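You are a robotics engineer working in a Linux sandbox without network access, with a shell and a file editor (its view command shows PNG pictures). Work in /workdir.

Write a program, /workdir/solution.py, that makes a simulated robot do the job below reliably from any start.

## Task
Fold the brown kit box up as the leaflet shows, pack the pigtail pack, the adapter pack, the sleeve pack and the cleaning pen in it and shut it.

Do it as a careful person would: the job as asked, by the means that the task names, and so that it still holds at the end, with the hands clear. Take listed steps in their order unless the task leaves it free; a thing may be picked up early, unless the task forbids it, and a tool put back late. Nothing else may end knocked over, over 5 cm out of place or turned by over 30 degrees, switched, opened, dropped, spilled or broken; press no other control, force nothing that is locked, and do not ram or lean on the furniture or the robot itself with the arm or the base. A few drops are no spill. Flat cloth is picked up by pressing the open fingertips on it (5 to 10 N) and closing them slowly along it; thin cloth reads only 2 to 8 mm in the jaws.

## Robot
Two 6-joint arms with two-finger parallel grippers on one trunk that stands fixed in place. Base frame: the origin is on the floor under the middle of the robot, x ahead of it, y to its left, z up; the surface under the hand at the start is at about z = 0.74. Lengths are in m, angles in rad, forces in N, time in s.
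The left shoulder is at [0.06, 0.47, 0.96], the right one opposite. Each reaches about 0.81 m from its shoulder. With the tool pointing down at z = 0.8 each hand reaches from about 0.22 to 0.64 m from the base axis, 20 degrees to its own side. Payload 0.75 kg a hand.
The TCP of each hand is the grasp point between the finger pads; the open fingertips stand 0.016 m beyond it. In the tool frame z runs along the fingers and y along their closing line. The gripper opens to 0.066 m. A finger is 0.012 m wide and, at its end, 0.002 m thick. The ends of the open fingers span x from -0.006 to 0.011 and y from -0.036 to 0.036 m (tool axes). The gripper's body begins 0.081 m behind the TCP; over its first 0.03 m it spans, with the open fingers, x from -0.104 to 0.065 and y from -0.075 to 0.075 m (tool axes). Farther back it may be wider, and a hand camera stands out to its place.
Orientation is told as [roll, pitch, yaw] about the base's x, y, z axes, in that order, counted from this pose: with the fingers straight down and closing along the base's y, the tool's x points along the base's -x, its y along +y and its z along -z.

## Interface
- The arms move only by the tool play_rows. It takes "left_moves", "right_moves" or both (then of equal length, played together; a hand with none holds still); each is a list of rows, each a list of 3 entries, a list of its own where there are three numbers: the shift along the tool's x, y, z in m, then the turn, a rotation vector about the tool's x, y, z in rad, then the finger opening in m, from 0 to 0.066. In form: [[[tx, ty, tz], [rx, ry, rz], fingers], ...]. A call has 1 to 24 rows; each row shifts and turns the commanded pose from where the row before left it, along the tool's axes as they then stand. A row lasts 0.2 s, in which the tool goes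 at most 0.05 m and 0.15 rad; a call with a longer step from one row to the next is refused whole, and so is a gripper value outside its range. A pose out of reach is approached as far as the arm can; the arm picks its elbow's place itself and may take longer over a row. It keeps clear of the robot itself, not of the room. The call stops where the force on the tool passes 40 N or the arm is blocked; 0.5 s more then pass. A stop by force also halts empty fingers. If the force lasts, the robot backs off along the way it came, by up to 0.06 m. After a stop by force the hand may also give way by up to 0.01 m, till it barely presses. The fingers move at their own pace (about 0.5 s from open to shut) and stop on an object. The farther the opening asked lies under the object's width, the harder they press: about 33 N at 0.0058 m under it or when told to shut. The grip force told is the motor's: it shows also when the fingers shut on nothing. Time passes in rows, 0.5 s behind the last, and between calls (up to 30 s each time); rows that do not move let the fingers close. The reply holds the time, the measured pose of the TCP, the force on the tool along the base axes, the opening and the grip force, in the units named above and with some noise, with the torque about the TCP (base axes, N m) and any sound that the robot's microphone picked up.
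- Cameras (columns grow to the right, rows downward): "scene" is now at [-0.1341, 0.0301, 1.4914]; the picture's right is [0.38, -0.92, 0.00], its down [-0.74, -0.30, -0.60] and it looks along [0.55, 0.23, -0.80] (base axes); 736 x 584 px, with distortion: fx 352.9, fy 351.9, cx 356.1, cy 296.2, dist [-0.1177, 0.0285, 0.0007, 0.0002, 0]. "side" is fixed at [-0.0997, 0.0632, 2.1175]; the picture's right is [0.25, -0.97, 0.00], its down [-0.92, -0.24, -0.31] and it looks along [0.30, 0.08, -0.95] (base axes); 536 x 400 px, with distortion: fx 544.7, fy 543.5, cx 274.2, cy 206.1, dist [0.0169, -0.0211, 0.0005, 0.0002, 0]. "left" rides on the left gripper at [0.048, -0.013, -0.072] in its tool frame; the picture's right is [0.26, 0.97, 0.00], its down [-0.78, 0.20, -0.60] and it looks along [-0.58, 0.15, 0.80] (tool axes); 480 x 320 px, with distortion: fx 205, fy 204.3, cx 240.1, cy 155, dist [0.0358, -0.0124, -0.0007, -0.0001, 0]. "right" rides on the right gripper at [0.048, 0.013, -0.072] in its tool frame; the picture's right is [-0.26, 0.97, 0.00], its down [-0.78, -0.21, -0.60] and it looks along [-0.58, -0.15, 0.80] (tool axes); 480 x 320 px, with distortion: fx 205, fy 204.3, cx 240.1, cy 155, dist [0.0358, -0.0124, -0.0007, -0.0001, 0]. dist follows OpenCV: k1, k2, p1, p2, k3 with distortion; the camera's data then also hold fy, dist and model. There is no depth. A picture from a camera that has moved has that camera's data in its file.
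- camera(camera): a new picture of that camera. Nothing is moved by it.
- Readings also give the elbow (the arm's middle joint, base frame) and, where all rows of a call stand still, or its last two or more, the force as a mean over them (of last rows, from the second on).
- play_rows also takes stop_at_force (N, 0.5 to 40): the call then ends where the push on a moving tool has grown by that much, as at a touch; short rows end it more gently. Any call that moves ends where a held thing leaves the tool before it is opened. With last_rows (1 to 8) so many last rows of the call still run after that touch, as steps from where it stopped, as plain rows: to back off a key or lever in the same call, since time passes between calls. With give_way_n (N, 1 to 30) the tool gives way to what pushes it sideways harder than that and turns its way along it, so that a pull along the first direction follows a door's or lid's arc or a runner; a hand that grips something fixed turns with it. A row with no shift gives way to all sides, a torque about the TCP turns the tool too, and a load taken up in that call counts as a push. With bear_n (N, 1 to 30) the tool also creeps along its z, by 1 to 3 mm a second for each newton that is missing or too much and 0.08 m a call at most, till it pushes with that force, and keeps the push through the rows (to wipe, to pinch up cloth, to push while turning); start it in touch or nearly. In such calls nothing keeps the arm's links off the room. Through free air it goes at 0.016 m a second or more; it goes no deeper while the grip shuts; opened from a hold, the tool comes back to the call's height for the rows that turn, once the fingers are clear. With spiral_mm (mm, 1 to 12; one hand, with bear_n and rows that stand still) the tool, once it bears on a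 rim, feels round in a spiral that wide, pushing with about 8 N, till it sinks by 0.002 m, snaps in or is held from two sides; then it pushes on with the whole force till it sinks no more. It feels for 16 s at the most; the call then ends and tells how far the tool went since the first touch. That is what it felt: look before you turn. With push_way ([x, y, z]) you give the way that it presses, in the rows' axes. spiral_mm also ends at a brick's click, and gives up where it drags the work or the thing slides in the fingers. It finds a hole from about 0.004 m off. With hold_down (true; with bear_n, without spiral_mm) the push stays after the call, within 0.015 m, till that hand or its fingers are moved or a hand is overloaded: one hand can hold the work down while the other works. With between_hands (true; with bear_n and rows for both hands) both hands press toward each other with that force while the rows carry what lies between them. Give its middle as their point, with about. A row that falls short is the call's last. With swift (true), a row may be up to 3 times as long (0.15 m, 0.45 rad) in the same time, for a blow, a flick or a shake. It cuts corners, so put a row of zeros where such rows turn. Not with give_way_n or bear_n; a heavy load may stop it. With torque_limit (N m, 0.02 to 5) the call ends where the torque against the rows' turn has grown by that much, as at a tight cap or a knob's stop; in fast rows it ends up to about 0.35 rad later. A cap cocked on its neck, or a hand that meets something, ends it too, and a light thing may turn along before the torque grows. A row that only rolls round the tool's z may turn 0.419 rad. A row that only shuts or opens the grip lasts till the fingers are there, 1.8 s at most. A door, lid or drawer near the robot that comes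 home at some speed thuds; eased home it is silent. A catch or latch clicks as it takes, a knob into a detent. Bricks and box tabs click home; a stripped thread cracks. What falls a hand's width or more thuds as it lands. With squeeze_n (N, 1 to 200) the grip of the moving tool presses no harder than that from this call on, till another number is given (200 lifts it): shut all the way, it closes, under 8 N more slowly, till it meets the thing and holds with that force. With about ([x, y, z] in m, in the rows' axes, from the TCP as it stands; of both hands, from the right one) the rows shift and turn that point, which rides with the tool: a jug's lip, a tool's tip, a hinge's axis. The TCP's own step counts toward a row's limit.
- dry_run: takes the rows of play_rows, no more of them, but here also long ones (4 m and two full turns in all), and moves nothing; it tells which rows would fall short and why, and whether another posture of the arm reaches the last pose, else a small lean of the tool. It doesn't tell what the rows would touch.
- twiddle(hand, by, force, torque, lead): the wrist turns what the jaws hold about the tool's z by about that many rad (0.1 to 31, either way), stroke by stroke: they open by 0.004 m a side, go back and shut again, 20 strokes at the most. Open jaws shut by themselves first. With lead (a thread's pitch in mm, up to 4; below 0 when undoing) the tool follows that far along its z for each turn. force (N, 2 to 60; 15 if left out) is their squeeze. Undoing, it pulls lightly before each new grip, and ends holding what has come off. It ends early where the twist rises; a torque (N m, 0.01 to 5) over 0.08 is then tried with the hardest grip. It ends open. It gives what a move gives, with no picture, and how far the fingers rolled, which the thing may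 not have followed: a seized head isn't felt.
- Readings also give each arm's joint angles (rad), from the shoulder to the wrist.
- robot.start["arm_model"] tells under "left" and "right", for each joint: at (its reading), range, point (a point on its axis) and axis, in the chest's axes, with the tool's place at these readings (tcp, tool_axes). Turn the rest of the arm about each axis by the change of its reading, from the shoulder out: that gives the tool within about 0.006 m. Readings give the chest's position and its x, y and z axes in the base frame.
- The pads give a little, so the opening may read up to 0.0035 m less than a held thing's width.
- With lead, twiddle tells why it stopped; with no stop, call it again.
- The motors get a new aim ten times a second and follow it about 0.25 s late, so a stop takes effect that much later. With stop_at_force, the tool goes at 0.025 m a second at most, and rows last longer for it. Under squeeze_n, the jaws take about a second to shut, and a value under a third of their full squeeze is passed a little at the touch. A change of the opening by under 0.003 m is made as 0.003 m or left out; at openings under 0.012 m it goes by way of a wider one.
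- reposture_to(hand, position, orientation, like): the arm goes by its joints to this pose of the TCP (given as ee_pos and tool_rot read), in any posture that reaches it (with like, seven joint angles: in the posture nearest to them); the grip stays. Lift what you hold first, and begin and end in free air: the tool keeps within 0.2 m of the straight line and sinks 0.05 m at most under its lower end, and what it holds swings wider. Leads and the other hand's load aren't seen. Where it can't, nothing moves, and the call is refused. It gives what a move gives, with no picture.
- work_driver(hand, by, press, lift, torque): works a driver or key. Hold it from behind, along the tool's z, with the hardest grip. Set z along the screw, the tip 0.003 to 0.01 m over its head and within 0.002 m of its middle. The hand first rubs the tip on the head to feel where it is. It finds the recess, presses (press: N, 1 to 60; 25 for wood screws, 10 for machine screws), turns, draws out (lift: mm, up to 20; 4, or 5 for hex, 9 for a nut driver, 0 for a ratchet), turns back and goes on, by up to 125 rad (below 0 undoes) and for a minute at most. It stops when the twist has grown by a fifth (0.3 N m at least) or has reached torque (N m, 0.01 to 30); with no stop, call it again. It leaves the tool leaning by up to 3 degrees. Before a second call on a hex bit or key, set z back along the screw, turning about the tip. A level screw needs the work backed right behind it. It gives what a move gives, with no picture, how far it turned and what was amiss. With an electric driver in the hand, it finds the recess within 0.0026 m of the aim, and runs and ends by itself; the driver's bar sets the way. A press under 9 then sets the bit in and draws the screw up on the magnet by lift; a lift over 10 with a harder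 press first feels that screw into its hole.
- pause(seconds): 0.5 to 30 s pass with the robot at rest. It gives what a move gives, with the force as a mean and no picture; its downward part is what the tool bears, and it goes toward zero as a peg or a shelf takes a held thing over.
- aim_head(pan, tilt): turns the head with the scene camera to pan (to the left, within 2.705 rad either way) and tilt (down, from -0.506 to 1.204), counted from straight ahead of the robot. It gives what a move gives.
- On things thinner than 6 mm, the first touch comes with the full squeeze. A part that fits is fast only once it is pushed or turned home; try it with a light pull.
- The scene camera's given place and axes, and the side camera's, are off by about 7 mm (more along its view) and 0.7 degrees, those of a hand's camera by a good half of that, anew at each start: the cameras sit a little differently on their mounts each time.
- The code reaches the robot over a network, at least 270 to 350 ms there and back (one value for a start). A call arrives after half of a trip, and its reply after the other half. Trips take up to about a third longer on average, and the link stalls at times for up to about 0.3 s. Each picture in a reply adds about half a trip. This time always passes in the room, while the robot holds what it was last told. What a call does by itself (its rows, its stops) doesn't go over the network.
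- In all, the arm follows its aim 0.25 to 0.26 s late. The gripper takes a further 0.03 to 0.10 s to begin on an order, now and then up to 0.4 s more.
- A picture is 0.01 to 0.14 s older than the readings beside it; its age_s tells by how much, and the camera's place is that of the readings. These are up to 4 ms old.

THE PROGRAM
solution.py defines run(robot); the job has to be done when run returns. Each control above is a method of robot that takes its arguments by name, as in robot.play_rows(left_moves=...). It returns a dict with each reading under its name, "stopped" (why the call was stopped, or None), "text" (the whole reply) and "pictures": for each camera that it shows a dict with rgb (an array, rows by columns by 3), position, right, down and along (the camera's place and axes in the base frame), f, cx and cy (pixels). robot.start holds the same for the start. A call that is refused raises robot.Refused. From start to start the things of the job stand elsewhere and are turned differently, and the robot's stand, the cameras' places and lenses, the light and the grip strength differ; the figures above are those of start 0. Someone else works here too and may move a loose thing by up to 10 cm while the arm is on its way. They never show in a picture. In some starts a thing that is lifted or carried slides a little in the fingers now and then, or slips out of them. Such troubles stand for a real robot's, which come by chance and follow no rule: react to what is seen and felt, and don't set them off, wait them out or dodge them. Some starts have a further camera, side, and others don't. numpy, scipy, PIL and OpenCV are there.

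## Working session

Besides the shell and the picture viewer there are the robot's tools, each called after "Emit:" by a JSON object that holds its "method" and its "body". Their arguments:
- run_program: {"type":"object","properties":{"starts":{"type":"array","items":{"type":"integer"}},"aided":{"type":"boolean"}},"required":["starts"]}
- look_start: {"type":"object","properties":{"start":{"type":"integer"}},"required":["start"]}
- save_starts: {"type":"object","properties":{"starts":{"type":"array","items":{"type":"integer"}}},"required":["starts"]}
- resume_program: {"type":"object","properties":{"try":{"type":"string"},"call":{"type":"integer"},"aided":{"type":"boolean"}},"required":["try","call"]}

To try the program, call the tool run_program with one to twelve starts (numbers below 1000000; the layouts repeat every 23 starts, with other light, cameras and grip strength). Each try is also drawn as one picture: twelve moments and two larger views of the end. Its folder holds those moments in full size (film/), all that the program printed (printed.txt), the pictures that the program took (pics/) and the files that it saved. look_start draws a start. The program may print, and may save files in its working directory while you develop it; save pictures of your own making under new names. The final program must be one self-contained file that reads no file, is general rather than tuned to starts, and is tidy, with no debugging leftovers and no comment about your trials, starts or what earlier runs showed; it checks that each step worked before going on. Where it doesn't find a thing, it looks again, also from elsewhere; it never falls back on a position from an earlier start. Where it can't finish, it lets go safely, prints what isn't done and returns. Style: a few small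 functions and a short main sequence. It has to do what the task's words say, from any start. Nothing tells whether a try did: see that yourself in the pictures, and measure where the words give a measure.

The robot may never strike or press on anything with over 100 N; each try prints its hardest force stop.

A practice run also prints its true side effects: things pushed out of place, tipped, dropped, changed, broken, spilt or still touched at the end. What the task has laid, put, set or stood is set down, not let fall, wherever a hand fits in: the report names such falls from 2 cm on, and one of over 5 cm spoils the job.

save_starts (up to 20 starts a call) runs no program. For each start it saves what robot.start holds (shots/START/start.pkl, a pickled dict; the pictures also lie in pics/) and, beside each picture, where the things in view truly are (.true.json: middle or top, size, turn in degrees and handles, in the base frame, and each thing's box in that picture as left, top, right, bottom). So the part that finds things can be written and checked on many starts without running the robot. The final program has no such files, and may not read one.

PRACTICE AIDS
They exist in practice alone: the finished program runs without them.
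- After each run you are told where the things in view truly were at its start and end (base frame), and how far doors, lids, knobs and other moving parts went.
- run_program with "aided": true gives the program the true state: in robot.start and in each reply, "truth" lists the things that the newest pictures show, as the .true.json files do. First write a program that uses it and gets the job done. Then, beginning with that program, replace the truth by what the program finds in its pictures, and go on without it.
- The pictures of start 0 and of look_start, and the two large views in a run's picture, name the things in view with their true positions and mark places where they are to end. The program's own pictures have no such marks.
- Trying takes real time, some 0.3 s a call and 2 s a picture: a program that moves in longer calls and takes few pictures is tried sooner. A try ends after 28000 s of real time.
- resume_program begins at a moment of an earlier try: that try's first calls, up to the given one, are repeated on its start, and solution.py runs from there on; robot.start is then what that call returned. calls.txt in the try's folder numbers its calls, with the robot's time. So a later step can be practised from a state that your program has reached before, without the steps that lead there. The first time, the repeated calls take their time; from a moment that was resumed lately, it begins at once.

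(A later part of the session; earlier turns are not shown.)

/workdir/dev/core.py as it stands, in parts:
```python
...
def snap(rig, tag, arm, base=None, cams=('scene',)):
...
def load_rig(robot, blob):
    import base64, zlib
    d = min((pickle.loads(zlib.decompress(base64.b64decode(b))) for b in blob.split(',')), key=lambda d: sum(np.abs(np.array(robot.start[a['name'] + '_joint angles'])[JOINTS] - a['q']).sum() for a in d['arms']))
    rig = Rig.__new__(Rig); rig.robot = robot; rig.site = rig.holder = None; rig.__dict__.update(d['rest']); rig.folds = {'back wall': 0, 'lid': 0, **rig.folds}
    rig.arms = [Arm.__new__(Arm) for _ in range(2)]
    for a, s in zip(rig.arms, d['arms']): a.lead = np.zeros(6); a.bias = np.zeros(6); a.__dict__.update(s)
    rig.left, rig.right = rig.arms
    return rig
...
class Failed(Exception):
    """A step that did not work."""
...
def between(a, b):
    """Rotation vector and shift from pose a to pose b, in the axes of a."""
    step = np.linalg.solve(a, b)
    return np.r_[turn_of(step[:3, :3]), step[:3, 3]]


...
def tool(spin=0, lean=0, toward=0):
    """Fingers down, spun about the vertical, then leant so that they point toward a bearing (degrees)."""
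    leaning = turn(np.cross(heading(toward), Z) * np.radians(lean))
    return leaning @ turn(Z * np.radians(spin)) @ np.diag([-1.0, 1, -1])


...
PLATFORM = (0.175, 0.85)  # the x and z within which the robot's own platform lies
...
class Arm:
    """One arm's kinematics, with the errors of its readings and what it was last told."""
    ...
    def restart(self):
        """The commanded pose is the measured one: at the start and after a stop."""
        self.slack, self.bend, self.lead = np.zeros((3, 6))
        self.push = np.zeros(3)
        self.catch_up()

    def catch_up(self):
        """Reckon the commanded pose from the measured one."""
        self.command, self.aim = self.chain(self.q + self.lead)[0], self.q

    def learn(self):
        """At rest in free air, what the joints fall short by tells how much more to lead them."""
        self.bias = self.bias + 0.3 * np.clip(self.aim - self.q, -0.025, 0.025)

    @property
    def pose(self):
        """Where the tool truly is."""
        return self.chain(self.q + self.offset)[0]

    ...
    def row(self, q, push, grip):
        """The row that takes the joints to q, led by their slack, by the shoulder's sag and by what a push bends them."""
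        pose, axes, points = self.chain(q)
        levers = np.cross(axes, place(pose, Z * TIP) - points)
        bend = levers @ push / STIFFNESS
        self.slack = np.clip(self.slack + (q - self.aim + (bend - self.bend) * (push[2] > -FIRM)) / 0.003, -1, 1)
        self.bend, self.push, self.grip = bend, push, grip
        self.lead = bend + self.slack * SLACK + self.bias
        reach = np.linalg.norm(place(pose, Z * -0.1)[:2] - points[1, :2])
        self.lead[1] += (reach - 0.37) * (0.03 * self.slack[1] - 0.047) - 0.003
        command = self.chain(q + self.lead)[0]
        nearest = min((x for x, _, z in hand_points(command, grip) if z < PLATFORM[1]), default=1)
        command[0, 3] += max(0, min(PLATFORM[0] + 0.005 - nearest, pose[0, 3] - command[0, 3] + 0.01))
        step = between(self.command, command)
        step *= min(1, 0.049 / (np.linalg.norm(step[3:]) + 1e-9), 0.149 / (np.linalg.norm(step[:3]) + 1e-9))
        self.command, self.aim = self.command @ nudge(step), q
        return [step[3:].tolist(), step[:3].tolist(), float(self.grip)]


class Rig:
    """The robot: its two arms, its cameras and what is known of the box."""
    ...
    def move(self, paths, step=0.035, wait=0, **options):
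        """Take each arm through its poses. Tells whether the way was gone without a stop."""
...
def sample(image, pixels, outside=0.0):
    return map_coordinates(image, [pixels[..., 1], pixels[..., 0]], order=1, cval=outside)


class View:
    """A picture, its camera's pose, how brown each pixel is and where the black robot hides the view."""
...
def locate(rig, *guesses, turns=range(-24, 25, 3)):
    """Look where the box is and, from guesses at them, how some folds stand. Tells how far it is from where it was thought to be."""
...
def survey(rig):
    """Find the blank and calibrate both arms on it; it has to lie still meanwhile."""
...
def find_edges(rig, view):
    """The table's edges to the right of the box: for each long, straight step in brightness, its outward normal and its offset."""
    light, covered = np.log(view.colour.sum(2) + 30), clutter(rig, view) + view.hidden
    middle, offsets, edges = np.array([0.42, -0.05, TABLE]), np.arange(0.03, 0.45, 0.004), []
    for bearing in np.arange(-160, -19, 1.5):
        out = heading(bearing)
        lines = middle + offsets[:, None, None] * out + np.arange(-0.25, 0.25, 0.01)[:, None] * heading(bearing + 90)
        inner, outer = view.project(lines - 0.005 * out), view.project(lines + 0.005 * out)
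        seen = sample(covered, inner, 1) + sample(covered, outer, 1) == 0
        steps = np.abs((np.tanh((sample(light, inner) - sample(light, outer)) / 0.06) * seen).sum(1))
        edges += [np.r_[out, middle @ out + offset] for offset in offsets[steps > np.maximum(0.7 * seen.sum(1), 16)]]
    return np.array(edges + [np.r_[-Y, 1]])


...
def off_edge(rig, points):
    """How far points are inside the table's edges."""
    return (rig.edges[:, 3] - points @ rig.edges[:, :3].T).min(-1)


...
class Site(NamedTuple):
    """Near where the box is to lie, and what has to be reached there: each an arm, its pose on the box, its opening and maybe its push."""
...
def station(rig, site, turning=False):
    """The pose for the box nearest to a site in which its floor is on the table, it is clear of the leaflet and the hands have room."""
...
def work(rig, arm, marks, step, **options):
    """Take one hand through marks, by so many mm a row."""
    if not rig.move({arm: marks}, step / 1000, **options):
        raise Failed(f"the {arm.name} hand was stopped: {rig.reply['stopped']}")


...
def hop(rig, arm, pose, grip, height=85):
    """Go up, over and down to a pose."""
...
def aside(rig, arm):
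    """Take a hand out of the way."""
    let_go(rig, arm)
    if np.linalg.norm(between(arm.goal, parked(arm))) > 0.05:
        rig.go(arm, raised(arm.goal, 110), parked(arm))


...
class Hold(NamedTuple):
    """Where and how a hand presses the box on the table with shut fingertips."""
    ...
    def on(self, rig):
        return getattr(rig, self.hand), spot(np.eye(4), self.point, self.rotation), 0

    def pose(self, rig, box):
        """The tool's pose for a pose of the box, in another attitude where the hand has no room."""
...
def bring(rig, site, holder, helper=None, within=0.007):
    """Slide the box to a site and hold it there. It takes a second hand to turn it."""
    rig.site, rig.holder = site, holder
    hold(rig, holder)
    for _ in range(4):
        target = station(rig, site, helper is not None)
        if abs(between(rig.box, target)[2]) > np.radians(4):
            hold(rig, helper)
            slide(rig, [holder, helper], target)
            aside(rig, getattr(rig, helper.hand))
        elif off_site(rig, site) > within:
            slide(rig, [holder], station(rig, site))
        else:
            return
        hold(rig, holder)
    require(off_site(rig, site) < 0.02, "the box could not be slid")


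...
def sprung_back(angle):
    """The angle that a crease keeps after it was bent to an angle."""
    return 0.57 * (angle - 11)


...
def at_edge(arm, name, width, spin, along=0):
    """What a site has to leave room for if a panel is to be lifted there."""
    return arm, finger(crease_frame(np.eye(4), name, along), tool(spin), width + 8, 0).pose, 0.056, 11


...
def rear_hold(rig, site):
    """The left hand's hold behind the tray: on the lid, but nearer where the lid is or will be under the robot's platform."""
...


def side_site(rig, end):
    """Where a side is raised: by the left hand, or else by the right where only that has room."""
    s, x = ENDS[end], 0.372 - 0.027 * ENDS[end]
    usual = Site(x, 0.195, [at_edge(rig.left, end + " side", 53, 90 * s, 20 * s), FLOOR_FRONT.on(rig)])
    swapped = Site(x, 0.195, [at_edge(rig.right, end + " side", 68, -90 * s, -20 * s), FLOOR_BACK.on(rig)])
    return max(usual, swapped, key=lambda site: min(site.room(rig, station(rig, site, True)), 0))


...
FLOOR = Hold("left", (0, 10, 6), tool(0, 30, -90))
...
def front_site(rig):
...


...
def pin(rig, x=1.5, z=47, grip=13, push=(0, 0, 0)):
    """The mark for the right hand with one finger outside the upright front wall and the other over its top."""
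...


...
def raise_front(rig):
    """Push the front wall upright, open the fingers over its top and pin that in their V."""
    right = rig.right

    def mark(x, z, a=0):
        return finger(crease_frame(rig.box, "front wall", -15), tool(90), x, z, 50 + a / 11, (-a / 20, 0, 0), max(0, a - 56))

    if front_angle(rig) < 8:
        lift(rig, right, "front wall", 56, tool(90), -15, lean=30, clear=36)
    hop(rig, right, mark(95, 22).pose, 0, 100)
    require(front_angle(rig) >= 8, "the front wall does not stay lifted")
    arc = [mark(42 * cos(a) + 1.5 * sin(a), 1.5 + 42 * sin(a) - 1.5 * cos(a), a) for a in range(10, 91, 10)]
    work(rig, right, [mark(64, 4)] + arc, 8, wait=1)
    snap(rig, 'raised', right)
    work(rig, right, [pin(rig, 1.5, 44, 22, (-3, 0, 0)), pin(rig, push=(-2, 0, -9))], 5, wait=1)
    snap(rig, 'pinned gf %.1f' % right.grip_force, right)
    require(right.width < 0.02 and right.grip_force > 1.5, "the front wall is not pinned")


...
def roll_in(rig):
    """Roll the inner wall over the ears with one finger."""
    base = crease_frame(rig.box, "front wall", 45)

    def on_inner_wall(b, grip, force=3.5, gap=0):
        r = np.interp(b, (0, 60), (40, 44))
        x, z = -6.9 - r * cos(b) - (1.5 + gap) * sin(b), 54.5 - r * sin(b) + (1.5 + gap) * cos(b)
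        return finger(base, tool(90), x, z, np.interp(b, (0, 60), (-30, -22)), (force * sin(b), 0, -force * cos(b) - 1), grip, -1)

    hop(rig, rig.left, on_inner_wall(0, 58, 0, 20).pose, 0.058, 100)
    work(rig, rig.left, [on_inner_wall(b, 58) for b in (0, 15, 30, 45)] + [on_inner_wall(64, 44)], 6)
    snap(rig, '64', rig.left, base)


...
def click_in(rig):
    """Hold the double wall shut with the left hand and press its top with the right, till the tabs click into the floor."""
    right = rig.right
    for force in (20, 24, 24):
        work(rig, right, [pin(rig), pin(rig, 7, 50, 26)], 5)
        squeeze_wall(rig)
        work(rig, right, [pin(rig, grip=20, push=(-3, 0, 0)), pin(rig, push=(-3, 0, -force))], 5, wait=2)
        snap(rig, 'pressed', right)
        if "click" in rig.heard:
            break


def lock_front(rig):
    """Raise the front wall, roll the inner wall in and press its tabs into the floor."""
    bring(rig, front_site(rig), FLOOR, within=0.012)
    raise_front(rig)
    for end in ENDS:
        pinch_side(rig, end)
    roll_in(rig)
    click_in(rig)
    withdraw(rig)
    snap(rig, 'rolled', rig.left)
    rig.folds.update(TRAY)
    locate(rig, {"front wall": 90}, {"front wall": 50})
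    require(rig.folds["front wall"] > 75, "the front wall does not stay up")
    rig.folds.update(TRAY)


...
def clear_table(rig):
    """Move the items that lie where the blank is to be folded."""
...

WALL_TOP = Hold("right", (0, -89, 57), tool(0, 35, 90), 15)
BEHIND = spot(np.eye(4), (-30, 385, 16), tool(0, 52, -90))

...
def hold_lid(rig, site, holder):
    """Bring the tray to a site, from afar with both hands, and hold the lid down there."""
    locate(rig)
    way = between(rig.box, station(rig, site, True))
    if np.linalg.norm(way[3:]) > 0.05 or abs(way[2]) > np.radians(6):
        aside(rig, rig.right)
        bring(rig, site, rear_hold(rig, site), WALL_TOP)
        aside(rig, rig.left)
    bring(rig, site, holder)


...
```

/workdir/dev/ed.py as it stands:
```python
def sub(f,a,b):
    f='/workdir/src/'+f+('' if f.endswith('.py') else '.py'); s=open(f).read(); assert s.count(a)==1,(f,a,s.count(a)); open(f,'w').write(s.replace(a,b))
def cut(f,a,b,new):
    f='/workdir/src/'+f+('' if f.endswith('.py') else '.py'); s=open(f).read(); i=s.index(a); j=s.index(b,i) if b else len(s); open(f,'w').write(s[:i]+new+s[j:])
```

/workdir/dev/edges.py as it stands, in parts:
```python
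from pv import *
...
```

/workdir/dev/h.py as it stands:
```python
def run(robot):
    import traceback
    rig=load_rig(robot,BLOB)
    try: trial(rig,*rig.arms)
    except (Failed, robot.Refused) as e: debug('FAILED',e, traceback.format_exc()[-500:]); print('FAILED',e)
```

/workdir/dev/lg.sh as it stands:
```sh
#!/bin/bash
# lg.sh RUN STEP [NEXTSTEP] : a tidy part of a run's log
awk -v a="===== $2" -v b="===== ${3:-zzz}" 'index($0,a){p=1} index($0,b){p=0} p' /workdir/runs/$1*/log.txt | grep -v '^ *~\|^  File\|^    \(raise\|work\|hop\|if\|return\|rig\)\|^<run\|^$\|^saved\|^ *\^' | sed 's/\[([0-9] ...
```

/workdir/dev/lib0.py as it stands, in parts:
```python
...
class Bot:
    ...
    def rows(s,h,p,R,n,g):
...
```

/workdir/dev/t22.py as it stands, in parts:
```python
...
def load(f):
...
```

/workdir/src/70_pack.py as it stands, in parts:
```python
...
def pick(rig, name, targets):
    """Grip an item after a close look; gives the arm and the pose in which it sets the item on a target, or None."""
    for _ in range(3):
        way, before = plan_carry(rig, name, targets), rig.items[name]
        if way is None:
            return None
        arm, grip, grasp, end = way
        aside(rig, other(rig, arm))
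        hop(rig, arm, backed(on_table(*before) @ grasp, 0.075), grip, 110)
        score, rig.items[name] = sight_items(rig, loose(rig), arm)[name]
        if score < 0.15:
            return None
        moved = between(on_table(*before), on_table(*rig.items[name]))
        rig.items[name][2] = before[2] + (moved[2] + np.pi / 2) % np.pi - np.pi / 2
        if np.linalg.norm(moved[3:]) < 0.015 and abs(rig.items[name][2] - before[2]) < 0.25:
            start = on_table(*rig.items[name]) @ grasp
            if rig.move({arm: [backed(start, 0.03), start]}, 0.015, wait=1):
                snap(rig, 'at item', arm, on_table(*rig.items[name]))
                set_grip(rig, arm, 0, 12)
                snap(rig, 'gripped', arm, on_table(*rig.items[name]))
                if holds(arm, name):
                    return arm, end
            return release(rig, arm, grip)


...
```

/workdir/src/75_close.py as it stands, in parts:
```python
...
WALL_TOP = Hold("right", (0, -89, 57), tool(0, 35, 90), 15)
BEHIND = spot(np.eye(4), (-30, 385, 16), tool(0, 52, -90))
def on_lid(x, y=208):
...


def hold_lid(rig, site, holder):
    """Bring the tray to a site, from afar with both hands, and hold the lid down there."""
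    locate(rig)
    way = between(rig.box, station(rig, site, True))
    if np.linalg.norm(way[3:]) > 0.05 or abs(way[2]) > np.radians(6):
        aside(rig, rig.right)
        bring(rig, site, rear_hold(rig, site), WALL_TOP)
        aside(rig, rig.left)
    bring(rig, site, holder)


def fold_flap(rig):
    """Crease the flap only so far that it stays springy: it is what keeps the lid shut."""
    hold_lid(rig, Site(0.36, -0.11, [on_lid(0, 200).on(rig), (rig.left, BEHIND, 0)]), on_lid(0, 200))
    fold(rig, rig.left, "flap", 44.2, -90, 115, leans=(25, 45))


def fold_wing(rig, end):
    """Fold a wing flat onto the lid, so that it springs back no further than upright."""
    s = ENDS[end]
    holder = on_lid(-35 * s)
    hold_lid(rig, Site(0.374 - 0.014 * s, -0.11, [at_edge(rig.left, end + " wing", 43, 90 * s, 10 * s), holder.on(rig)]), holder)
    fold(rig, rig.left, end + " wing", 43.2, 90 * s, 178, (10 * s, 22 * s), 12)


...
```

```bash
cd /workdir; head -20 src/10_geom.py; W=150 dev/lg.sh 123_start176 lock_front | head -90
```

```text
import re
from contextlib import suppress
from functools import partial
from itertools import product
from typing import NamedTuple

import cv2
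import numpy as np
from scipy.ndimage import map_coordinates
from scipy.optimize import least_squares
from scipy.spatial.transform import Rotation

TABLE = 0.74
CARD = 0.003
OPEN = 0.066
TIP = 0.017  # from the TCP to the fingertips
X, Y, Z = np.eye(3)


class Failed(Exception):
===== lock_front
located [0.366 0.195] -3.1 {}  
   pressed left 20 6.6 [-3.   1.8 25.3]
station 0.36 0.19 [0.37 0.19] -3.0 0.01
located [0.366 0.195] -3.1 {'front wall': -1}  
located [0.366 0.194] -3.1 {}  
 630 seated gf 3.5 shift -8.2  [47 -7  4] [-2 -8 34] F [ 6  3 -5] w57.3 
 633 lifted gf 2.2  [ 24 -13  37] [-24 -15  67] F [12 -5 -2] w56.7 
 636 set  [94  1 13] [45  2 41] F [-1  1  2] w56.3 
located [0.369 0.193] -2.4 {'front wall': 16}  
 648 raised  [-19 -92  44] [-20 -74  73] F [ -3 -13   3] w34.2 
 650 pinned gf 5.9  [-20 -90  47] [-20 -82  59] F [ 2  0 13] w14.7 
 663 side  [-16 -93  45] [-16 -85  57] F [ 0  0 13] w14.7 
 672 side  [-16 -93  44] [-16 -85  57] F [ 0 -1 12] w14.7 
   STOP 681.4 stopped in row 14 (left hand): the force on the tool passed its limit at 40 N
FAILED lock the front wall the left hand was stopped: stopped in row 14 (left hand): the force on the tool passed its limit at 40 N
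located [0.4   0.238] -10.7 {}  
located [0.399 0.238] -10.9 {}  
   pressed left 20 12.0 [ 0.1  1.7 30.4]
station 0.36 0.19 [0.36 0.19] -11.0 0.01
   lag left [2. 2. 0.] [0.36 0.19] -11.0
located [0.353 0.169] -13.2 {}  
located [0.358 0.189] -13.0 {}  
located [0.358 0.19 ] -13.0 {}  
   pressed left 20 12.0 [ 1.2  1.8 29.7]
station 0.36 0.19 [0.36 0.19] -13.0 0.014
located [0.353 0.169] -13.1 {'front wall': 47}  
located [0.353 0.169] -13.1 {'front wall': 47}  
 756 raised  [-18 -93  43] [-18 -74  73] F [ -1 -12   4] w34.4 
 758 pinned gf 7.4  [-18 -92  47] [-18 -83  60] F [ 0  3 15] w15.3 
 771 side  [-19 -93  46] [-19 -85  59] F [-1  0 16] w15.3 
 780 side  [-15 -94  46] [-15 -87  57] F [ 1  0 14] w12.8 
 790 64  [16  0 34] [-25   0  17] F [-9 -5  9] w44.5 
   squeezed -2 0.0172 33.1
 797 eased gf 6.8  [ 40 -99  26] [ 42 -82  19] F [0 1 6] w18.3 
 800 pressed  [ -20 -119   -1] [ -20 -111    9] F [0 1 4] w13.4 
   squeezed -2 0.0174 33.1
 807 eased gf 6.8  [ 40 -99  24] [ 41 -82  17] F [-3  2  6] w18.5 
 810 pressed  [ -21 -119   -1] [ -21 -112    8] F [ 0  0 10] w11.5 
   squeezed -2 0.0176 33.0
 818 eased gf 7.2  [ 39 -99  22] [ 40 -82  15] F [0 0 7] w18.9 
 821 pressed  [ -19 -120   -1] [ -19 -113    8] F [0 0 8] w12.0 
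 839 rolled  [-140  154  324] [-128  192  323] F [ 1 -1 -2] w39.9 
located [0.374 0.19 ] -15.4 {'front wall': 49}  
FAILED lock the front wall the front wall does not stay up 
located [0.373 0.191] -15.5 {}  
   pressed left 20 12.0 [-0.6 -0.1 29.5]
station 0.36 0.19 [0.36 0.19] -16.0 0.018
   lag left [1. 1. 1.] [0.36 0.19] -16.0
located [0.358 0.189] -16.2 {}  
   pressed left 20 11.2 [-0.6  1.9 27.9]
station 0.36 0.19 [0.36 0.19] -16.0 0.019
located [0.359 0.19 ] -16.1 {'front wall': 48}  
located [0.359 0.189] -16.0 {'front wall': 48}  
 882 raised  [-17 -93  42] [-17 -75  71] F [ 1 -9  4] w34.2 
 884 pinned gf 7.3  [-19 -92  47] [-19 -84  59] F [-1  1 14] w14.7 
 897 side  [-18 -93  46] [-18 -85  59] F [-2 -1 15] w14.9 
 905 side  [-16 -95  44] [-16 -87  56] F [-1  0 13] w14.3 
 915 64  [13  0 39] [-29   0  22] F [-12 -12  19] w44.7 
   squeezed -2 0.0168 19.9
 922 eased gf 7.9  [ 43 -99  27] [ 44 -82  20] F [-5  3  7] w17.4 
 925 pressed  [-17 -98  37] [-17 -89  51] F [ 1  5 23] w16.0 
   squeezed -2 0.0166 31.5
 933 eased gf 4.6  [ 43 -99  25] [ 44 -82  19] F [-3  3  8] w17.6 
 936 pressed  [-19 -99  36] [-19 -89  51] F [ 1  5 27] w17.6 
   squeezed -2 0.0166 32.9
 943 eased gf 8.0  [ 43 -99  24] [ 45 -82  17] F [-6  3  6] w17.6 
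 946 pressed  [-18 -99  36] [-18 -89  50] F [ 0  6 27] w17.2 
 965 rolled  [-146  127  324] [-137  164  324] F [ 1 -1 -2] w37.8 
located [0.378 0.208] -17.7 {'front wall': 49}  
FAILED lock the front wall the front wall does not stay up 
located [0.377 0.209] -17.7 {}  
   pressed left 20 11.0 [-1.8  2.6 31.9]
station 0.36 0.19 [0.36 0.19] -18.0 0.021
   lag left [0. 2. 0.] [0.36 0.19] -18.0
located [0.36 0.19] -18.5 {}  
   pressed left 20 10.5 [ 1.   0.2 27.9]
station 0.36 0.19 [0.36 0.19] -18.0 0.022
located [0.361 0.19 ] -18.4 {'front wall': 48}  
located [0.361 0.19 ] -18.5 {'front wall': 49}  
1008 raised  [-17 -92  43] [-17 -74  72] F [  0 -12   3] w33.8 
1010 pinned gf 6.9  [-17 -93  47] [-17 -85  59] F [ 1  3 15] w14.9 
1023 side  [-17 -94  46] [-17 -86  59] F [ 0 -1 17] w15.3 
1032 side  [-15 -95  45] [-15 -87  58] F [ 0  1 15] w14.7 
1042 64  [13  7 46] [-31   7  27] F [-13 -12  25] w47.9 
   squeezed -2 0.0147 33.0
1049 eased gf 32.6  [ 50 -97  35] [ 51 -84  30] F [-6  3  6] w14.3 
1052 pressed  [-15 -99  36] [-15 -89  50] F [ 1  5 23] w17.2 
   squeezed -2 0.0143 31.1
1059 eased gf 6.7  [ 50 -97  35] [ 51 -84  30] F [-7  3  4] w14.7 
```

```bash
cd /workdir; cat src/45_box.py | sed -n 60,139p; cat dev/go.py
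```

```text
def match_outline(view, box, folds, reach):
    """For each panel, the points of it on the box's outline, where they truly show, and the outline's normals there."""
    mask, poses, offsets, matches = draw_box(view, box, folds), panel_poses(box, folds), np.arange(-reach, reach + 0.1, 0.5), {}
    seen = view.brown[mask > view.hidden]
    brown = np.minimum(view.brown, np.median(seen) + 0.03 if len(seen) else 0)  # shaded card looks browner still
    for name, (corners, rim) in SLABS.items():
        pixels, ahead = view.project(place(poses[name], rim)).transpose(1, 0, 2)
        across = unit(ahead - pixels)[:, ::-1] * (1, -1)
        hull = view.project(place(poses[name], corners))
        across *= np.sign(((pixels - hull.mean(0)) * across).sum(1, keepdims=True))
        outermost = ((hull - pixels[:, None]) * across[:, None]).sum(2).max(1) < 0.1
        free = outermost & (sample(mask, pixels + 2.5 * across, 1) + sample(mask, pixels + 5 * across, 1) == 0)
        line, side = pixels[:, None] + offsets[:, None] * across[:, None], 1.5 * across[:, None]
        step = sample(brown, line - side) - sample(brown, line + side)
        step[sample(view.hidden, line - side, 1) + sample(view.hidden, line + side, 1) > 0] = 0
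        clear, offset = peak(step, offsets, 0.06)
        matches[name] = np.c_[rim[:, 0], pixels + offset[:, None] * across, across][free & clear]
    return matches


def fit_box(views, box, folds, loose, reaches=(10, 6, 3, 2)):
    """Fit the box's place and the loose folds to its outline; also tells how many points of the outline fit."""
    def unpack(x):
        return box @ frame(turn(Z * x[2]), (x[0], x[1], 0)), {**folds, **{n: folds.get(n, 0) + a for n, a in zip(loose, x[3:])}}

    def residuals(x):
        poses = panel_poses(*unpack(x))
        return np.concatenate([misses(view, np.linalg.solve(poses[name], view.pose), found)
                               for view, match in zip(views, matches) for name, found in match.items() if len(found)] + [x / spread])

    spread, limit = np.r_[0.02, 0.02, 0.1, [10] * len(loose)], np.r_[1, 1, 1, [16] * len(loose)]
    x = np.zeros(len(spread))
    for reach in reaches:
        matches = [match_outline(view, *unpack(x), reach) for view in views]
        fit = least_squares(residuals, x, bounds=(-limit, limit), x_scale=spread, loss="soft_l1" if reach > 5 else "cauchy", f_scale=max(reach / 6, 0.5))
        x = fit.x
    return *unpack(x), int((np.abs(fit.fun[:-len(x)]) < 1).sum())


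def table_grid(cell):
    """Points on the table, x down the rows and y along the columns."""
    x, y = np.meshgrid(np.arange(-0.1, 0.8, cell), np.arange(-0.6, 0.8, cell), indexing="ij")
    return np.stack([x, y, np.full_like(x, TABLE)], -1)


def card_map(view):
    """From 0.5 where a pixel is as brown as card to -0.5 where it is like the table, and 0 where it is hidden."""
    pixels = view.project(table_grid(0.01))
    table = np.median(sample(view.brown, pixels)[sample(view.hidden, pixels, 1) == 0])
    return (np.clip((view.brown - table) / 0.12, 0, 1) - 0.5) * (1 - view.hidden)


def search_box(view, box, folds, turns):
    """Search the whole table for a brown patch of the shape that the box has near a pose, turned by one of some angles."""
    cell, size, eye = 0.004, 105, view.pose[:3, 3]
    grid = table_grid(cell)
    brown, found = sample(card_map(view), view.project(grid)).astype(np.float32), []
    for angle in np.radians(turns):
        turned, shape = box @ frame(turn(Z * angle)), np.zeros((2 * size + 1,) * 2, np.float32)
        for name, pose in panel_poses(turned, folds).items():
            corners = place(pose, SLABS[name][0]) - eye
            cells = (eye + corners * (TABLE - eye[2]) / corners[:, 2:] - box[:3, 3]) / cell + size
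            cv2.fillConvexPoly(shape, cv2.convexHull(cells[:, 1::-1].round().astype(np.int32)), 1)
        score = cv2.filter2D(brown, -1, 2 * shape - cv2.dilate(shape, np.ones((9, 9))), borderType=cv2.BORDER_CONSTANT)
        found.append((score.max(), frame(turned[:3, :3], grid[np.unravel_index(score.argmax(), score.shape)])))
    return max(found, key=lambda guess: guess[0])[1]


def locate(rig, *guesses, turns=range(-24, 25, 3)):
    """Look where the box is and, from guesses at them, how some folds stand. Tells how far it is from where it was thought to be."""
    view, before, fits = rig.look(), rig.box, []
    for guess in guesses or [{}]:
        folds = {**rig.folds, **guess}
        fits += [fit_box([view], start, folds, list(guess)) for start in (before, search_box(view, before, folds, turns))]
    brown = card_map(view)
    box, folds, count = max(fits, key=lambda fit: fit[2] + (brown * draw_box(view, *fit[:2])).sum() / 2)
    debug("located", box[:2, 3].round(3), np.degrees(yaw_of(box)).round(1), {n: round(folds[n]) for g in guesses for n in g}, [(fit[2], int((brown * draw_box(view, *fit[:2])).sum() / 2)) for fit in fits[::2]], truth_box(rig))
    require(count >= 40, "the box is not in sight")
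    rig.box, rig.folds = box, folds
    return np.linalg.norm(box[:3, 3] - before[:3, 3])
KEYS = 'survey clear_table place far_side near_side fold_ears crease lock_front pack fold_flap far_wing near_wing lift_lid shut'.split()
def run(robot):
    import traceback
    rig = load_rig(robot, BLOB) if 'BLOB' in globals() else Rig(robot)
    try:
        for key, name in list(zip(KEYS, STEPS))[KEYS.index(FIRST):KEYS.index(FINAL) + 1]:
            debug('=====', key); save_rig(rig, key)
            if not attempt(rig, name): return print('NOT DONE', key)
        save_rig(rig, 'end'); print('done')
    except Exception:
        debug(traceback.format_exc()); print(traceback.format_exc()[-600:])
```

```bash
cd /workdir/dev; cat pv.py | head -20; cat > t34.py <<'E'
from pv import *
out=[]
for d in sorted(glob.glob('/workdir/runs/11[8-9]_start*')+glob.glob('/workdir/runs/12[0-3]_start*')):
    try: r=pickle.load(open(d+'/lock_front.pkl','rb'))
    except Exception: continue
    import base64,zlib
    class Rb: start=None
    rig=C.Rig.__new__(C.Rig); rig.__dict__.update(r['rest']); rig.arms=[C.Arm.__new__(C.Arm) for _ in range(2)]
    for a,s in zip(rig.arms,r['arms']): a.__dict__.update(s)
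    rig.left,rig.right=rig.arms; C.debug=lambda *a:0
    w=C.between(rig.box,C.station(rig,C.front_site(rig),True))
    out.append((round(np.degrees(w[2])),round(1000*np.linalg.norm(w[3:]))))
print(sorted(out))
E
python3 t34.py
```

```text
"""saved scene pictures of a run, with the state that the program had then"""
import sys,glob,json,pickle,os,numpy as np,cv2
sys.path.insert(0,'/workdir/dev')
import core as C
C.debug=lambda *a:None
def recs(f):
    out=[]; f=open(f,'rb')
    try:
        while 1: out.append(pickle.load(f))
    except EOFError: return out
class Run:
    def __init__(s,run):
        s.d=glob.glob('/workdir/runs/%s*'%run)[0]
        times=[float(l.split()[1]) for l in open(s.d+'/calls.txt') if 'camera' in l]
        pics=[p for p in sorted(glob.glob(s.d+'/pics/*.png'),key=lambda p:int(os.path.basename(p).split('_')[0])) if '/000_' not in p]
        s.pics=list(zip(times[-len(pics):],pics)); s.moves=recs(s.d+'/moves.pkl')
        f=[f for f in glob.glob(s.d+'/*.pkl') if not f.endswith(('moves.pkl','looks.pkl','survey.pkl'))][0]
        s.rest=pickle.load(open(f,'rb'))['rest']
    def at(s,t,cam='scene'):
        t,p=[(a,p) for a,p in s.pics if a>=t-.5 and cam in p][0]Traceback (most recent call last):
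  File "/workdir/dev/t34.py", line 11, in <module>
    w=C.between(rig.box,C.station(rig,C.front_site(rig),True))
                        ~~~~~~~~~^^^^^^^^^^^^^^^^^^^^^^^^^^^^
  File "/workdir/dev/core.py", line 1014, in station
    clear = np.minimum(off_leaflet(rig, points).min(1), off_edge(rig, points[:, :4]).min(1) + 0.015)
                                                        ~~~~~~~~^^^^^^^^^^^^^^^^^^^^
  File "/workdir/dev/core.py", line 956, in off_edge
    return (rig.edges[:, 3] - points @ rig.edges[:, :3].T).min(-1)
            ^^^^^^^^^
AttributeError: 'Rig' object has no attribute 'edges'
```

```bash
cd /workdir/dev; sed -i "s/    import base64,zlib/    if 'edges' not in r['rest']: continue/" t34.py; python3 t34.py
```

```text
[(-2, 7), (-2, 10), (-2, 12), (0, 9), (0, 10), (0, 10), (0, 11), (1, 3), (1, 4), (1, 4), (1, 6), (1, 7), (1, 8), (1, 9), (1, 12), (1, 15), (1, 15), (1, 16), (1, 17), (1, 18), (2, 6), (2, 10), (2, 10), (2, 12), (2, 12), (2, 13), (2, 14), (2, 16), (3, 7), (3, 8), (3, 11), (3, 17), (4, 22)]
```

```bash
cd /workdir/dev; python3 - <<'E'
from ed import *
# 1. click_in
sub('65_front','work(rig, right, [pin(rig), pin(rig, 7, 50, 26)], 5)','work(rig, right, [pin(rig), pin(rig, 7, 43, 33)], 5)')
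sub('65_front','[pin(rig, grip=20, push=(-3, 0, 0)), pin(rig, push=(-3, 0, -force))]','[pin(rig, z=44, grip=22, push=(-3, 0, 0)), pin(rig, push=(-3, 0, -force))]')
# 2. roll_in
sub('65_front','''    hop(rig, rig.left, on_inner_wall(0, 58, 0, 20).pose, 0.058, 100)
    work(rig, rig.left, [on_inner_wall(b, 58) for b in (0, 15, 30, 45)] + [on_inner_wall(64, 44)], 6)
    snap(rig, '64', rig.left, base)
''','''    for _ in range(3):
        hop(rig, rig.left, on_inner_wall(0, 58, 0, 20).pose, 0.058, 100)
        if rig.move({rig.left: [on_inner_wall(b, 58) for b in (0, 15, 30, 45)] + [on_inner_wall(64, 44)]}, 0.006):
            rig.folds.update({"wall top": 40, "inner wall": 60})
            return snap(rig, '64', rig.left, base)
    raise Failed("the inner wall does not roll in")
''')
sub('65_front','''    snap(rig, 'raised', right)
''','''    rig.folds["front wall"] = sprung_back(90)
    snap(rig, 'raised', right)
''')
sub('65_front','''    bring(rig, front_site(rig), FLOOR, within=0.012)
    raise_front(rig)''','''    settle(rig, front_site(rig), FLOOR, Hold("right", (0, 0, 6), tool(0, 15, 90)), 0.012)
    raise_front(rig)''')
cut('75_close','def hold_lid','def fold_flap','')
sub('75_close','hold_lid(rig, Site(0.36, -0.11, [on_lid(0, 200).on(rig), (rig.left, BEHIND, 0)]), on_lid(0, 200))','settle(rig, Site(0.36, -0.11, [on_lid(0, 200).on(rig), (rig.left, BEHIND, 0)]), on_lid(0, 200), WALL_TOP)')
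sub('75_close','''    holder = on_lid(-35 * s)
    hold_lid(rig, Site(0.374 - 0.014 * s, -0.11, [at_edge(rig.left, end + " wing", 43, 90 * s, 10 * s), holder.on(rig)]), holder)
''','''    holder, near = on_lid(-35 * s), {"far": (0.36, -0.11), "near": (0.403, -0.125)}[end]
    settle(rig, Site(*near, [at_edge(rig.left, end + " wing", 43, 90 * s, 10 * s), holder.on(rig)]), holder, WALL_TOP)
'''.replace('near =','place =').replace('holder, place','holder, where').replace('*near','*where'))
sub('60_fold','''def side_site(rig, end):''','''def settle(rig, site, holder, in_front, within=0.007):
    """Hold the box down at a site; from afar it is first brought there with one hand behind the tray and one in front."""
    locate(rig)
    way = between(rig.box, station(rig, site, True))
    if np.linalg.norm(way[3:]) > 0.05 or abs(way[2]) > np.radians(6):
        aside(rig, rig.right)
        bring(rig, site, rear_hold(rig, site), in_front)
        aside(rig, rig.left)
    bring(rig, site, holder, within=within)


def side_site(rig, end):''')
# 3. learn
sub('20_arm','''        self.bias = self.bias + 0.3 * np.clip(self.aim - self.q, -0.025, 0.025)
''','''        if not self.kept_off:
            self.bias = self.bias + 0.3 * np.clip(self.aim - self.q, -0.025, 0.025)
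''')
sub('20_arm','''        command[0, 3] += max(0, min(PLATFORM[0] + 0.005 - nearest, pose[0, 3] - command[0, 3] + 0.01))
''','''        self.kept_off = max(0, min(PLATFORM[0] + 0.005 - nearest, pose[0, 3] - command[0, 3] + 0.01))
        command[0, 3] += self.kept_off
''')
sub('20_arm','''        self.push = np.zeros(3)
        self.catch_up()''','''        self.push, self.kept_off = np.zeros(3), 0
        self.catch_up()''')
sub('05_debug','a.lead = np.zeros(6);','a.kept_off = 0; a.lead = np.zeros(6);')
# 4a
sub('55_items','''        steps = np.abs((np.tanh((sample(light, inner) - sample(light, outer)) / 0.06) * seen).sum(1))
        edges += [np.r_[out, middle @ out + offset] for offset in offsets[steps > np.maximum(0.7 * seen.sum(1), 16)]]
''','''        steps = (sample(light, inner) - sample(light, outer)) * seen
        strong = np.abs(np.tanh(steps / 0.06).sum(1)) > np.maximum(0.7 * seen.sum(1), 16)
        unbroken = np.abs(uniform_filter1d(np.tanh(steps / 0.03), 36, mode="constant")).max(1) > 0.88
        edges += [np.r_[out, middle @ out + offset] for offset in offsets[strong | unbroken]]
''')
sub('10_geom','import map_coordinates','import map_coordinates, uniform_filter1d')
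# 4b
sub('59_moves','''    """Slide the box to a site and hold it there. It takes a second hand to turn it."""''','''    """Slide the box to a site and hold it there. It takes a second hand to turn it, or where it swings round behind one."""''')
sub('59_moves','''    for _ in range(4):
        target = station(rig, site, helper is not None)
        if abs(between(rig.box, target)[2]) > np.radians(4):
''','''    for slides in range(4):
        target = station(rig, site, helper is not None)
        way = between(rig.box, target)
        if helper and (abs(way[2]) > np.radians(4) or slides and np.linalg.norm(way[3:]) > 0.015):
''')
E
cd ..; grep -n "hold_lid\|def fold_wing" -A4 src/75_close.py | head -20; cat src/70_pack.py
```

```text
19:def fold_wing(rig, end):
20-    """Fold a wing flat onto the lid, so that it springs back no further than upright."""
21-    s = ENDS[end]
22-    holder, where = on_lid(-35 * s), {"far": (0.36, -0.11), "near": (0.403, -0.125)}[end]
23-    settle(rig, Site(*where, [at_edge(rig.left, end + " wing", 43, 90 * s, 10 * s), holder.on(rig)]), holder, WALL_TOP)


# ---------------------------------------------------------------- packing

SLOTS = {"pigtail pack": (-36, -30), "adapter pack": (-38, 51), "sleeve pack": (44, -32), "cleaning pen": (8, 28)}


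def sight_items(rig, names, arm=None):
    """How well each of some items fits on the table beside the box in a new picture, and its pose."""
    view = rig.look(arm)
    plan = Plan(view, clutter(rig, view))
    return plan.find(names, off_edge(rig, plan.grid) > -0.03)


def loose(rig):
    return [name for name in ITEMS if name not in rig.packed]


def find_items(rig):
    """Look for the loose items with the head, and from several places with a hand for those that the head doesn't see."""
    for arm in rig.arms:
        aside(rig, arm)
    found = sight_items(rig, loose(rig))
    hidden = [name for name, (score, _) in found.items() if score < 0.3]
    for x, y, spin in ((0.27, -0.15, 180), (0.27, -0.28, 150), (0.27, 0, -170), (0.4, -0.15, 180), (0.4, -0.3, 150)):
        if any(found[name][0] < 0.45 for name in hidden):
            rig.go(rig.right, frame(tool(spin, 15, spin + 180), (x, y, 0.96)), wait=1)
            closer = sight_items(rig, loose(rig), rig.right)
            found.update({name: closer[name] for name in hidden if closer[name][0] > found[name][0]})
    rig.items = {name: pose for name, (score, pose) in found.items() if score > 0.15}
    debug('items', {n[:3]: p.round(3) for n, p in rig.items.items()})


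def off_walls(rig, pose):
    """How far the edges of fingers that reach into the tray are from its front wall and its back ears."""
    tip, *edges = place(np.linalg.solve(rig.box, pose), [(0, 0, TIP), (-0.023, 0, -0.033), (0.023, 0, -0.033)])
    return 0.078 - max(abs(y) for _, y, _ in edges) if np.abs(tip).max() < 0.09 else 1


def plan_carry(rig, name, targets):
    """The best way to take an item to one of some poses: the arm, the opening, the grasp on the item and the pose at the end."""
    item, ways = on_table(*rig.items[name]), []
    for arm, target, spin, lean, tilt, along, gap in product(rig.arms, targets, (0, 180), (20, -20, 0, 27, -27), (0, 9, -9), (0, 0.015, -0.015), (0.02, 0.01)):
        grip = min(ITEMS[name][1] / 1000 + gap, OPEN)
        grasp = tip_at((along, 0, 0.006), tool(spin, lean))
        tilted = hinge(X, Z * 0.006, np.radians(tilt)) @ grasp
        fingers = place(item, [(along + x, s * (grip / 2 + 0.01), 0) for s in (-1, 1) for x in (-0.008, 0.008)])
        margin = min(room(rig, arm, np.array([item @ tilted, target @ grasp]), grip).min(), off_items(rig, fingers, name).min() + 0.006,
                     off_walls(rig, target @ grasp))
        if margin > 0:
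            cost = abs(between(item, target)[2]) / 1000 - min(margin, 0.01) + abs(tilt) / 3000 + abs(along) / 5 + abs(lean) / 30000 - gap / 5 + 0.002 * (arm is rig.left)
            ways.append((cost, arm, grip, tilted, target @ grasp))
    for _, arm, grip, grasp, end in sorted(ways, key=lambda way: way[0]):
        if all(map(arm.at_ease, (raised(backed(item @ grasp, 0.075), 110), item @ grasp, raised(end, 85), end))):
            return arm, grip, grasp, end
    return None


def holds(arm, name):
    return -0.006 < arm.width - ITEMS[name][1] / 1000 < 0.004


def pick(rig, name, targets):
    """Grip an item after a close look; gives the arm and the pose in which it sets the item on a target, or None."""
    for _ in range(3):
        way, before = plan_carry(rig, name, targets), rig.items[name]
        if way is None:
            return None
        arm, grip, grasp, end = way
        aside(rig, other(rig, arm))
        hop(rig, arm, backed(on_table(*before) @ grasp, 0.075), grip, 110)
        score, rig.items[name] = sight_items(rig, loose(rig), arm)[name]
        if score < 0.15:
            return None
        moved = between(on_table(*before), on_table(*rig.items[name]))
        rig.items[name][2] = before[2] + (moved[2] + np.pi / 2) % np.pi - np.pi / 2
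        if np.linalg.norm(moved[3:]) < 0.015 and abs(rig.items[name][2] - before[2]) < 0.25:
            start = on_table(*rig.items[name]) @ grasp
            if rig.move({arm: [backed(start, 0.03), start]}, 0.015, wait=1):
                snap(rig, 'at item', arm, on_table(*rig.items[name]))
                set_grip(rig, arm, 0, 12)
                snap(rig, 'gripped', arm, on_table(*rig.items[name]))
                if holds(arm, name):
                    return arm, end
            return release(rig, arm, grip)


def carry(rig, name, targets):
    """Pick an item up and set it down at one of some poses, or back if the box is moved meanwhile. Tells whether it is in the tray."""
    picked = pick(rig, name, targets)
    if picked is None:
        return False
    (arm, end), start = picked, picked[0].goal
    over = rig.move({arm: [raised(start, 85), raised(end, 85)]}, 0.025)
    if holds(arm, name):
        way = [raised(end, 25), end] if over and locate(rig) < 0.012 else [raised(start, 85), raised(start, 25), start]
        rig.move({arm: way}, 0.012, wait=1)
    snap(rig, 'put', arm)
    inside = np.abs(between(rig.box, arm.pose)[3:5]).max() < 0.085
    release(rig, arm, ITEMS[name][1] / 1000 + 0.008)
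    return inside


def slots(rig, name):
    return [rig.box @ frame(turn(Z * yaw), np.r_[SLOTS[name], 3] / 1000) for yaw in (np.pi / 2, -np.pi / 2)]


def draw_nearer(rig, name):
    """Press on an item that no grasp reaches and draw it a little toward where the hands reach well."""
    top = np.r_[rig.items[name][:2], TABLE + ITEMS[name][2] / 1000 + 0.002]
    ends = [top + 0.05 * heading(bearing) for bearing in range(0, 360, 15)]
    end = min(ends, key=lambda end: np.linalg.norm(end[:2] - (0.38, -0.13)) - min(off_items(rig, end, name), 0.04) / 2)
    arm = rig.right if reaching(rig, rig.right, (top, end)) is not None else rig.left
    rotation = reaching(rig, arm, (top, end))
    if rotation is None:
        raise Failed(f"the {name} is out of reach")
    aside(rig, other(rig, arm))
    hop(rig, arm, tip_at(top + 0.015 * Z, rotation), 0)
    press(rig, arm, tip_at(top, rotation), 7)
    lead = 7 * (0.4 * unit(end - top) - Z)
    rig.move({arm: [Mark(tip_at(top, rotation), lead), Mark(tip_at(end, rotation), lead)]}, 0.008, wait=1)
    snap(rig, 'drawn', arm)
    aside(rig, arm)


def move_item(rig, name, targets):
    """Bring an item to one of some poses, or else nearer. Tells whether it is in the tray."""
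    if plan_carry(rig, name, targets) is None:
        return draw_nearer(rig, name)
    return carry(rig, name, targets)


def outline(name, poses):
    """Points round an item that lies at each x, y and yaw."""
    half = np.add(ITEMS[name][:2], (40 * (name == "cleaning pen"), 0)) / 2000
    rim = np.array([(x * half[0], y * half[1], 0) for x, y in product((-1, 0, 1), repeat=2)])
    return np.array([place(on_table(*pose), rim) for pose in np.reshape(poses, (-1, 3))])


def off_strip(box, points, half, end):
    """How far points are from a strip along the box that ends at some y."""
    x, y, _ = np.moveaxis(place(np.linalg.inv(box), points), -1, 0)
    return np.maximum(np.abs(x) - half, end - y)


def off_work(stations, points):
    """How far points are from the blank where it is folded, and from the hands that work on its front at the last of those places."""
    strips = [(box, half, end) for box in stations for half, end in ((0.165, -0.17), (0.105, -0.22))]
    strips += [(stations[-1], 0.105, -0.26), (stations[-1] @ frame(position=-0.015 * X), 0.035, -0.3)]
    return np.min([off_strip(box, points, half, end) for box, half, end in strips], 0)


def free_spots(rig, name, stations, least):
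    """Some poses on the table for an item that are out of the way by at least some margin."""
    poses = np.array(list(product(np.arange(0.26, 0.63, 0.015), np.arange(-0.3, 0.25, 0.015), np.arange(4) * np.pi / 4)))
    points = outline(name, poses)
    margin = np.min([off_work(stations, points) - 0.005, off_work([rig.box], points) + 0.045, off_items(rig, points, name) - 0.02,
                     off_leaflet(rig, points) - 0.03, off_edge(rig, points) - 0.015], 0).min(1)
    margin = np.minimum(margin, 0.62 - np.min([np.linalg.norm(poses[:, :2] - arm.points[1, :2], axis=1) for arm in rig.arms], 0))
    cost = np.linalg.norm(poses[:, :2] - (0.38, -0.13), axis=1) / 20 - np.minimum(margin, 0.012)
    debug('   spots', name, [(poses[k].round(3), margin[k].round(3)) for k in np.argsort(cost)[:2]])
    return [on_table(*poses[k]) @ frame(turn(Z * half)) for k in np.argsort(cost)[:4] if margin[k] > least for half in (0, np.pi)]


def clear_table(rig):
    """Move the items that lie where the blank is to be folded."""
    stations = [station(rig, site, True) for site in (side_site(rig, "far"), side_site(rig, "near"), front_site(rig))]
    find_items(rig)
    for _ in range(8):
        blocking = sorted((off_work(stations, outline(name, pose)).min(), name) for name, pose in rig.items.items())
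        moves = [(name, spots) for gap, name in blocking if gap < 0 and (spots := free_spots(rig, name, stations, max(gap, -0.012)))]
        debug('blocking', [(round(g, 3), n) for g, n in blocking if g < 0], [(n, s[0][:2, 3]) for n, s in moves])
        if not moves:
            break
        move_item(rig, *moves[0])
        find_items(rig)
    aside(rig, rig.right)


def pack_one(rig):
    """Slide the tray to where the right hand reaches into it, and put the nearest item in."""
    site = Site(0.34, 0.07, [(rig.right, spot(np.eye(4), (0, 51, 9), tool(90, 20, 90)), OPEN)])
    locate(rig)
    if off_site(rig, site) > 0.02:
        aside(rig, rig.right)
        bring(rig, site, rear_hold(rig, site))
        rig.items = {}
    if not rig.items:
        find_items(rig)
    require(rig.items, "not found: " + ", ".join(loose(rig)))
    name = max(rig.items, key=lambda name: rig.items[name][1])
    if move_item(rig, name, slots(rig, name)):
        rig.packed.add(name)
        del rig.items[name]
    else:
        rig.items = {}


def pack(rig):
    """Put the items in, and look that none is left on the table."""
    rig.items = {}
    for _ in range(14):
        if loose(rig):
            pack_one(rig)
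    aside(rig, rig.right)
    things(rig)
    if not loose(rig):
        rig.packed -= {name for name, (score, _) in sight_items(rig, ITEMS).items() if score > 0.3}
    require(not loose(rig), "not packed: " + ", ".join(loose(rig)))
```

```bash
cd /workdir/dev; python3 - <<'E'
from ed import *
sub('70_pack','bring(rig, site, rear_hold(rig, site))','bring(rig, site, rear_hold(rig, site), WALL_TOP)')
sub('75_close','WALL_TOP = Hold("right", (0, -89, 57), tool(0, 35, 90), 15)\n','')
sub('70_pack','''"cleaning pen": (8, 28)}
''','''"cleaning pen": (8, 28)}
WALL_TOP = Hold("right", (0, -89, 57), tool(0, 35, 90), 15)
''')
E
cd ..; ./mk.py; (python3 dev/fake.py 0 1 2 3 4 5 6 7 8 9 10 11 > /tmp/f1.txt & python3 dev/fake.py 12 13 14 15 16 17 18 19 20 21 22 > /tmp/f2.txt; wait); cat /tmp/f1.txt /tmp/f2.txt > /tmp/f.txt; python3 dev/t22.py /tmp/f.txt | tail -30
```

```text
== /tmp/f.txt
0 about 872 s pigR sleR cleR adaR cleR pigR sleR  |
1 about 828 s cleR adaR sleR cleR pigR  |
       3 0.128 WRIST r press<hold<bring<place_blank
2 about 831 s sleR cleR sleR adaR pigR  |
3 about 807 s cleR sleR adaR pigR |
4 about 1110 s cleR sleR pigL adaR sleR cleR  | 345/195:+25,-220,10 399/195:-20,-150,30 375/.11:+55,+40,20
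       1 0.001 LEAFLET l push_over<pushed<fold<fold_wing
5 about 808 s cleR pigR adaR sleR |
6 about 878 s adaR sleR draw-pig pigR cleR sleL adaR  |
7 about 821 s cleR sleR pigR cleR adaR  |
8 about 831 s adaR adaR cleR pigR sleR  |
9 about 825 s adaR draw-cle cleR pigR sleR |
10 about 866 s cleR draw-ada draw-ada adaR pigR cleR sleR  |
11 about 799 s adaR cleR pigR sleR |
       3 0.158 WRIST r press<hold<bring<place_blank
12 about 870 s pigR pigR adaR cleR sleR  | 399/195:-20,-20,5 399/195:-30,-30,10
13 about 881 s draw-pig draw-pig pigR cleR pigR sleR adaR cleR  | 399/195:+5,-130,5
14 about 805 s pigR sleR adaR cleR |
15 about 871 s cleR sleR draw-pig pigR sleR adaR cleR  |
16 about 830 s draw-cle cleR pigR adaR sleR | 399/195:-30,-30,30
17 about 834 s cleR adaR cleR sleR pigR  |
18 about 850 s adaR sleR sleR pigR cleR adaR  |
19 about 810 s adaR cleR pigR sleR |
20 about 905 s adaR cleR sleR cleR adaR pigR  |
21 about 839 s pigR adaR cleR sleR |
22 about 889 s draw-pig pigR sleR adaR adaR pigR sleR cleR  |
```

```bash
cd /workdir/dev; cat > t35.py <<'E'
from pv import *
from edges import top,pix
x,y=np.meshgrid(np.arange(.75,0.15,-.003),np.arange(.35,-.55,-.003),indexing='ij'); G=np.stack([x,y,x*0+.74],-1)
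work=(x>.23)&(x<.64)&(y>-.32)&(y<.1)
ims=[]; rows=[]
for d in sorted(glob.glob('/workdir/runs/12[1-3]_start*')):
    try: h=pickle.load(open(d+'/survey.pkl','rb'))[0]; r=pickle.load(open(d+'/clear_table.pkl','rb'))['rest']
    except Exception: continue
    if 'edges' not in r: continue
    rig=C.Rig.__new__(C.Rig); rig.__dict__.update(r); v=C.View(h,h['pose']@r['head_error']); s=int(d.split('start')[1])
    M=[C.off_edge(rig,G)>0]; rig.edges=C.find_edges(rig,v); M.append(C.off_edge(rig,G)>0)
    rows.append((s%23,s,*(int(100*(m&work).sum()/work.sum()) for m in M)))
print(sorted(rows))
E
python3 t35.py
```

```text
[(0, 161, 83, 83), (0, 184, 82, 82), (1, 162, 93, 93), (1, 185, 93, 93), (2, 163, 92, 92), (3, 164, 100, 100), (4, 165, 74, 73), (4, 188, 74, 73), (4, 211, 74, 74), (4, 234, 78, 74), (5, 166, 100, 100), (6, 167, 92, 91), (7, 168, 93, 93), (8, 169, 100, 100), (9, 170, 100, 100), (10, 171, 80, 80), (11, 172, 100, 100), (12, 173, 100, 100), (13, 174, 92, 92), (14, 175, 100, 100), (15, 153, 92, 92), (15, 176, 92, 91), (16, 154, 100, 100), (16, 177, 100, 100), (17, 155, 80, 80), (17, 178, 81, 81), (18, 156, 82, 82), (18, 179, 81, 81), (19, 157, 93, 93), (19, 180, 93, 93), (20, 158, 92, 92), (20, 181, 92, 91), (21, 159, 100, 100), (21, 182, 100, 100), (22, 160, 82, 82), (22, 183, 81, 81)]
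```

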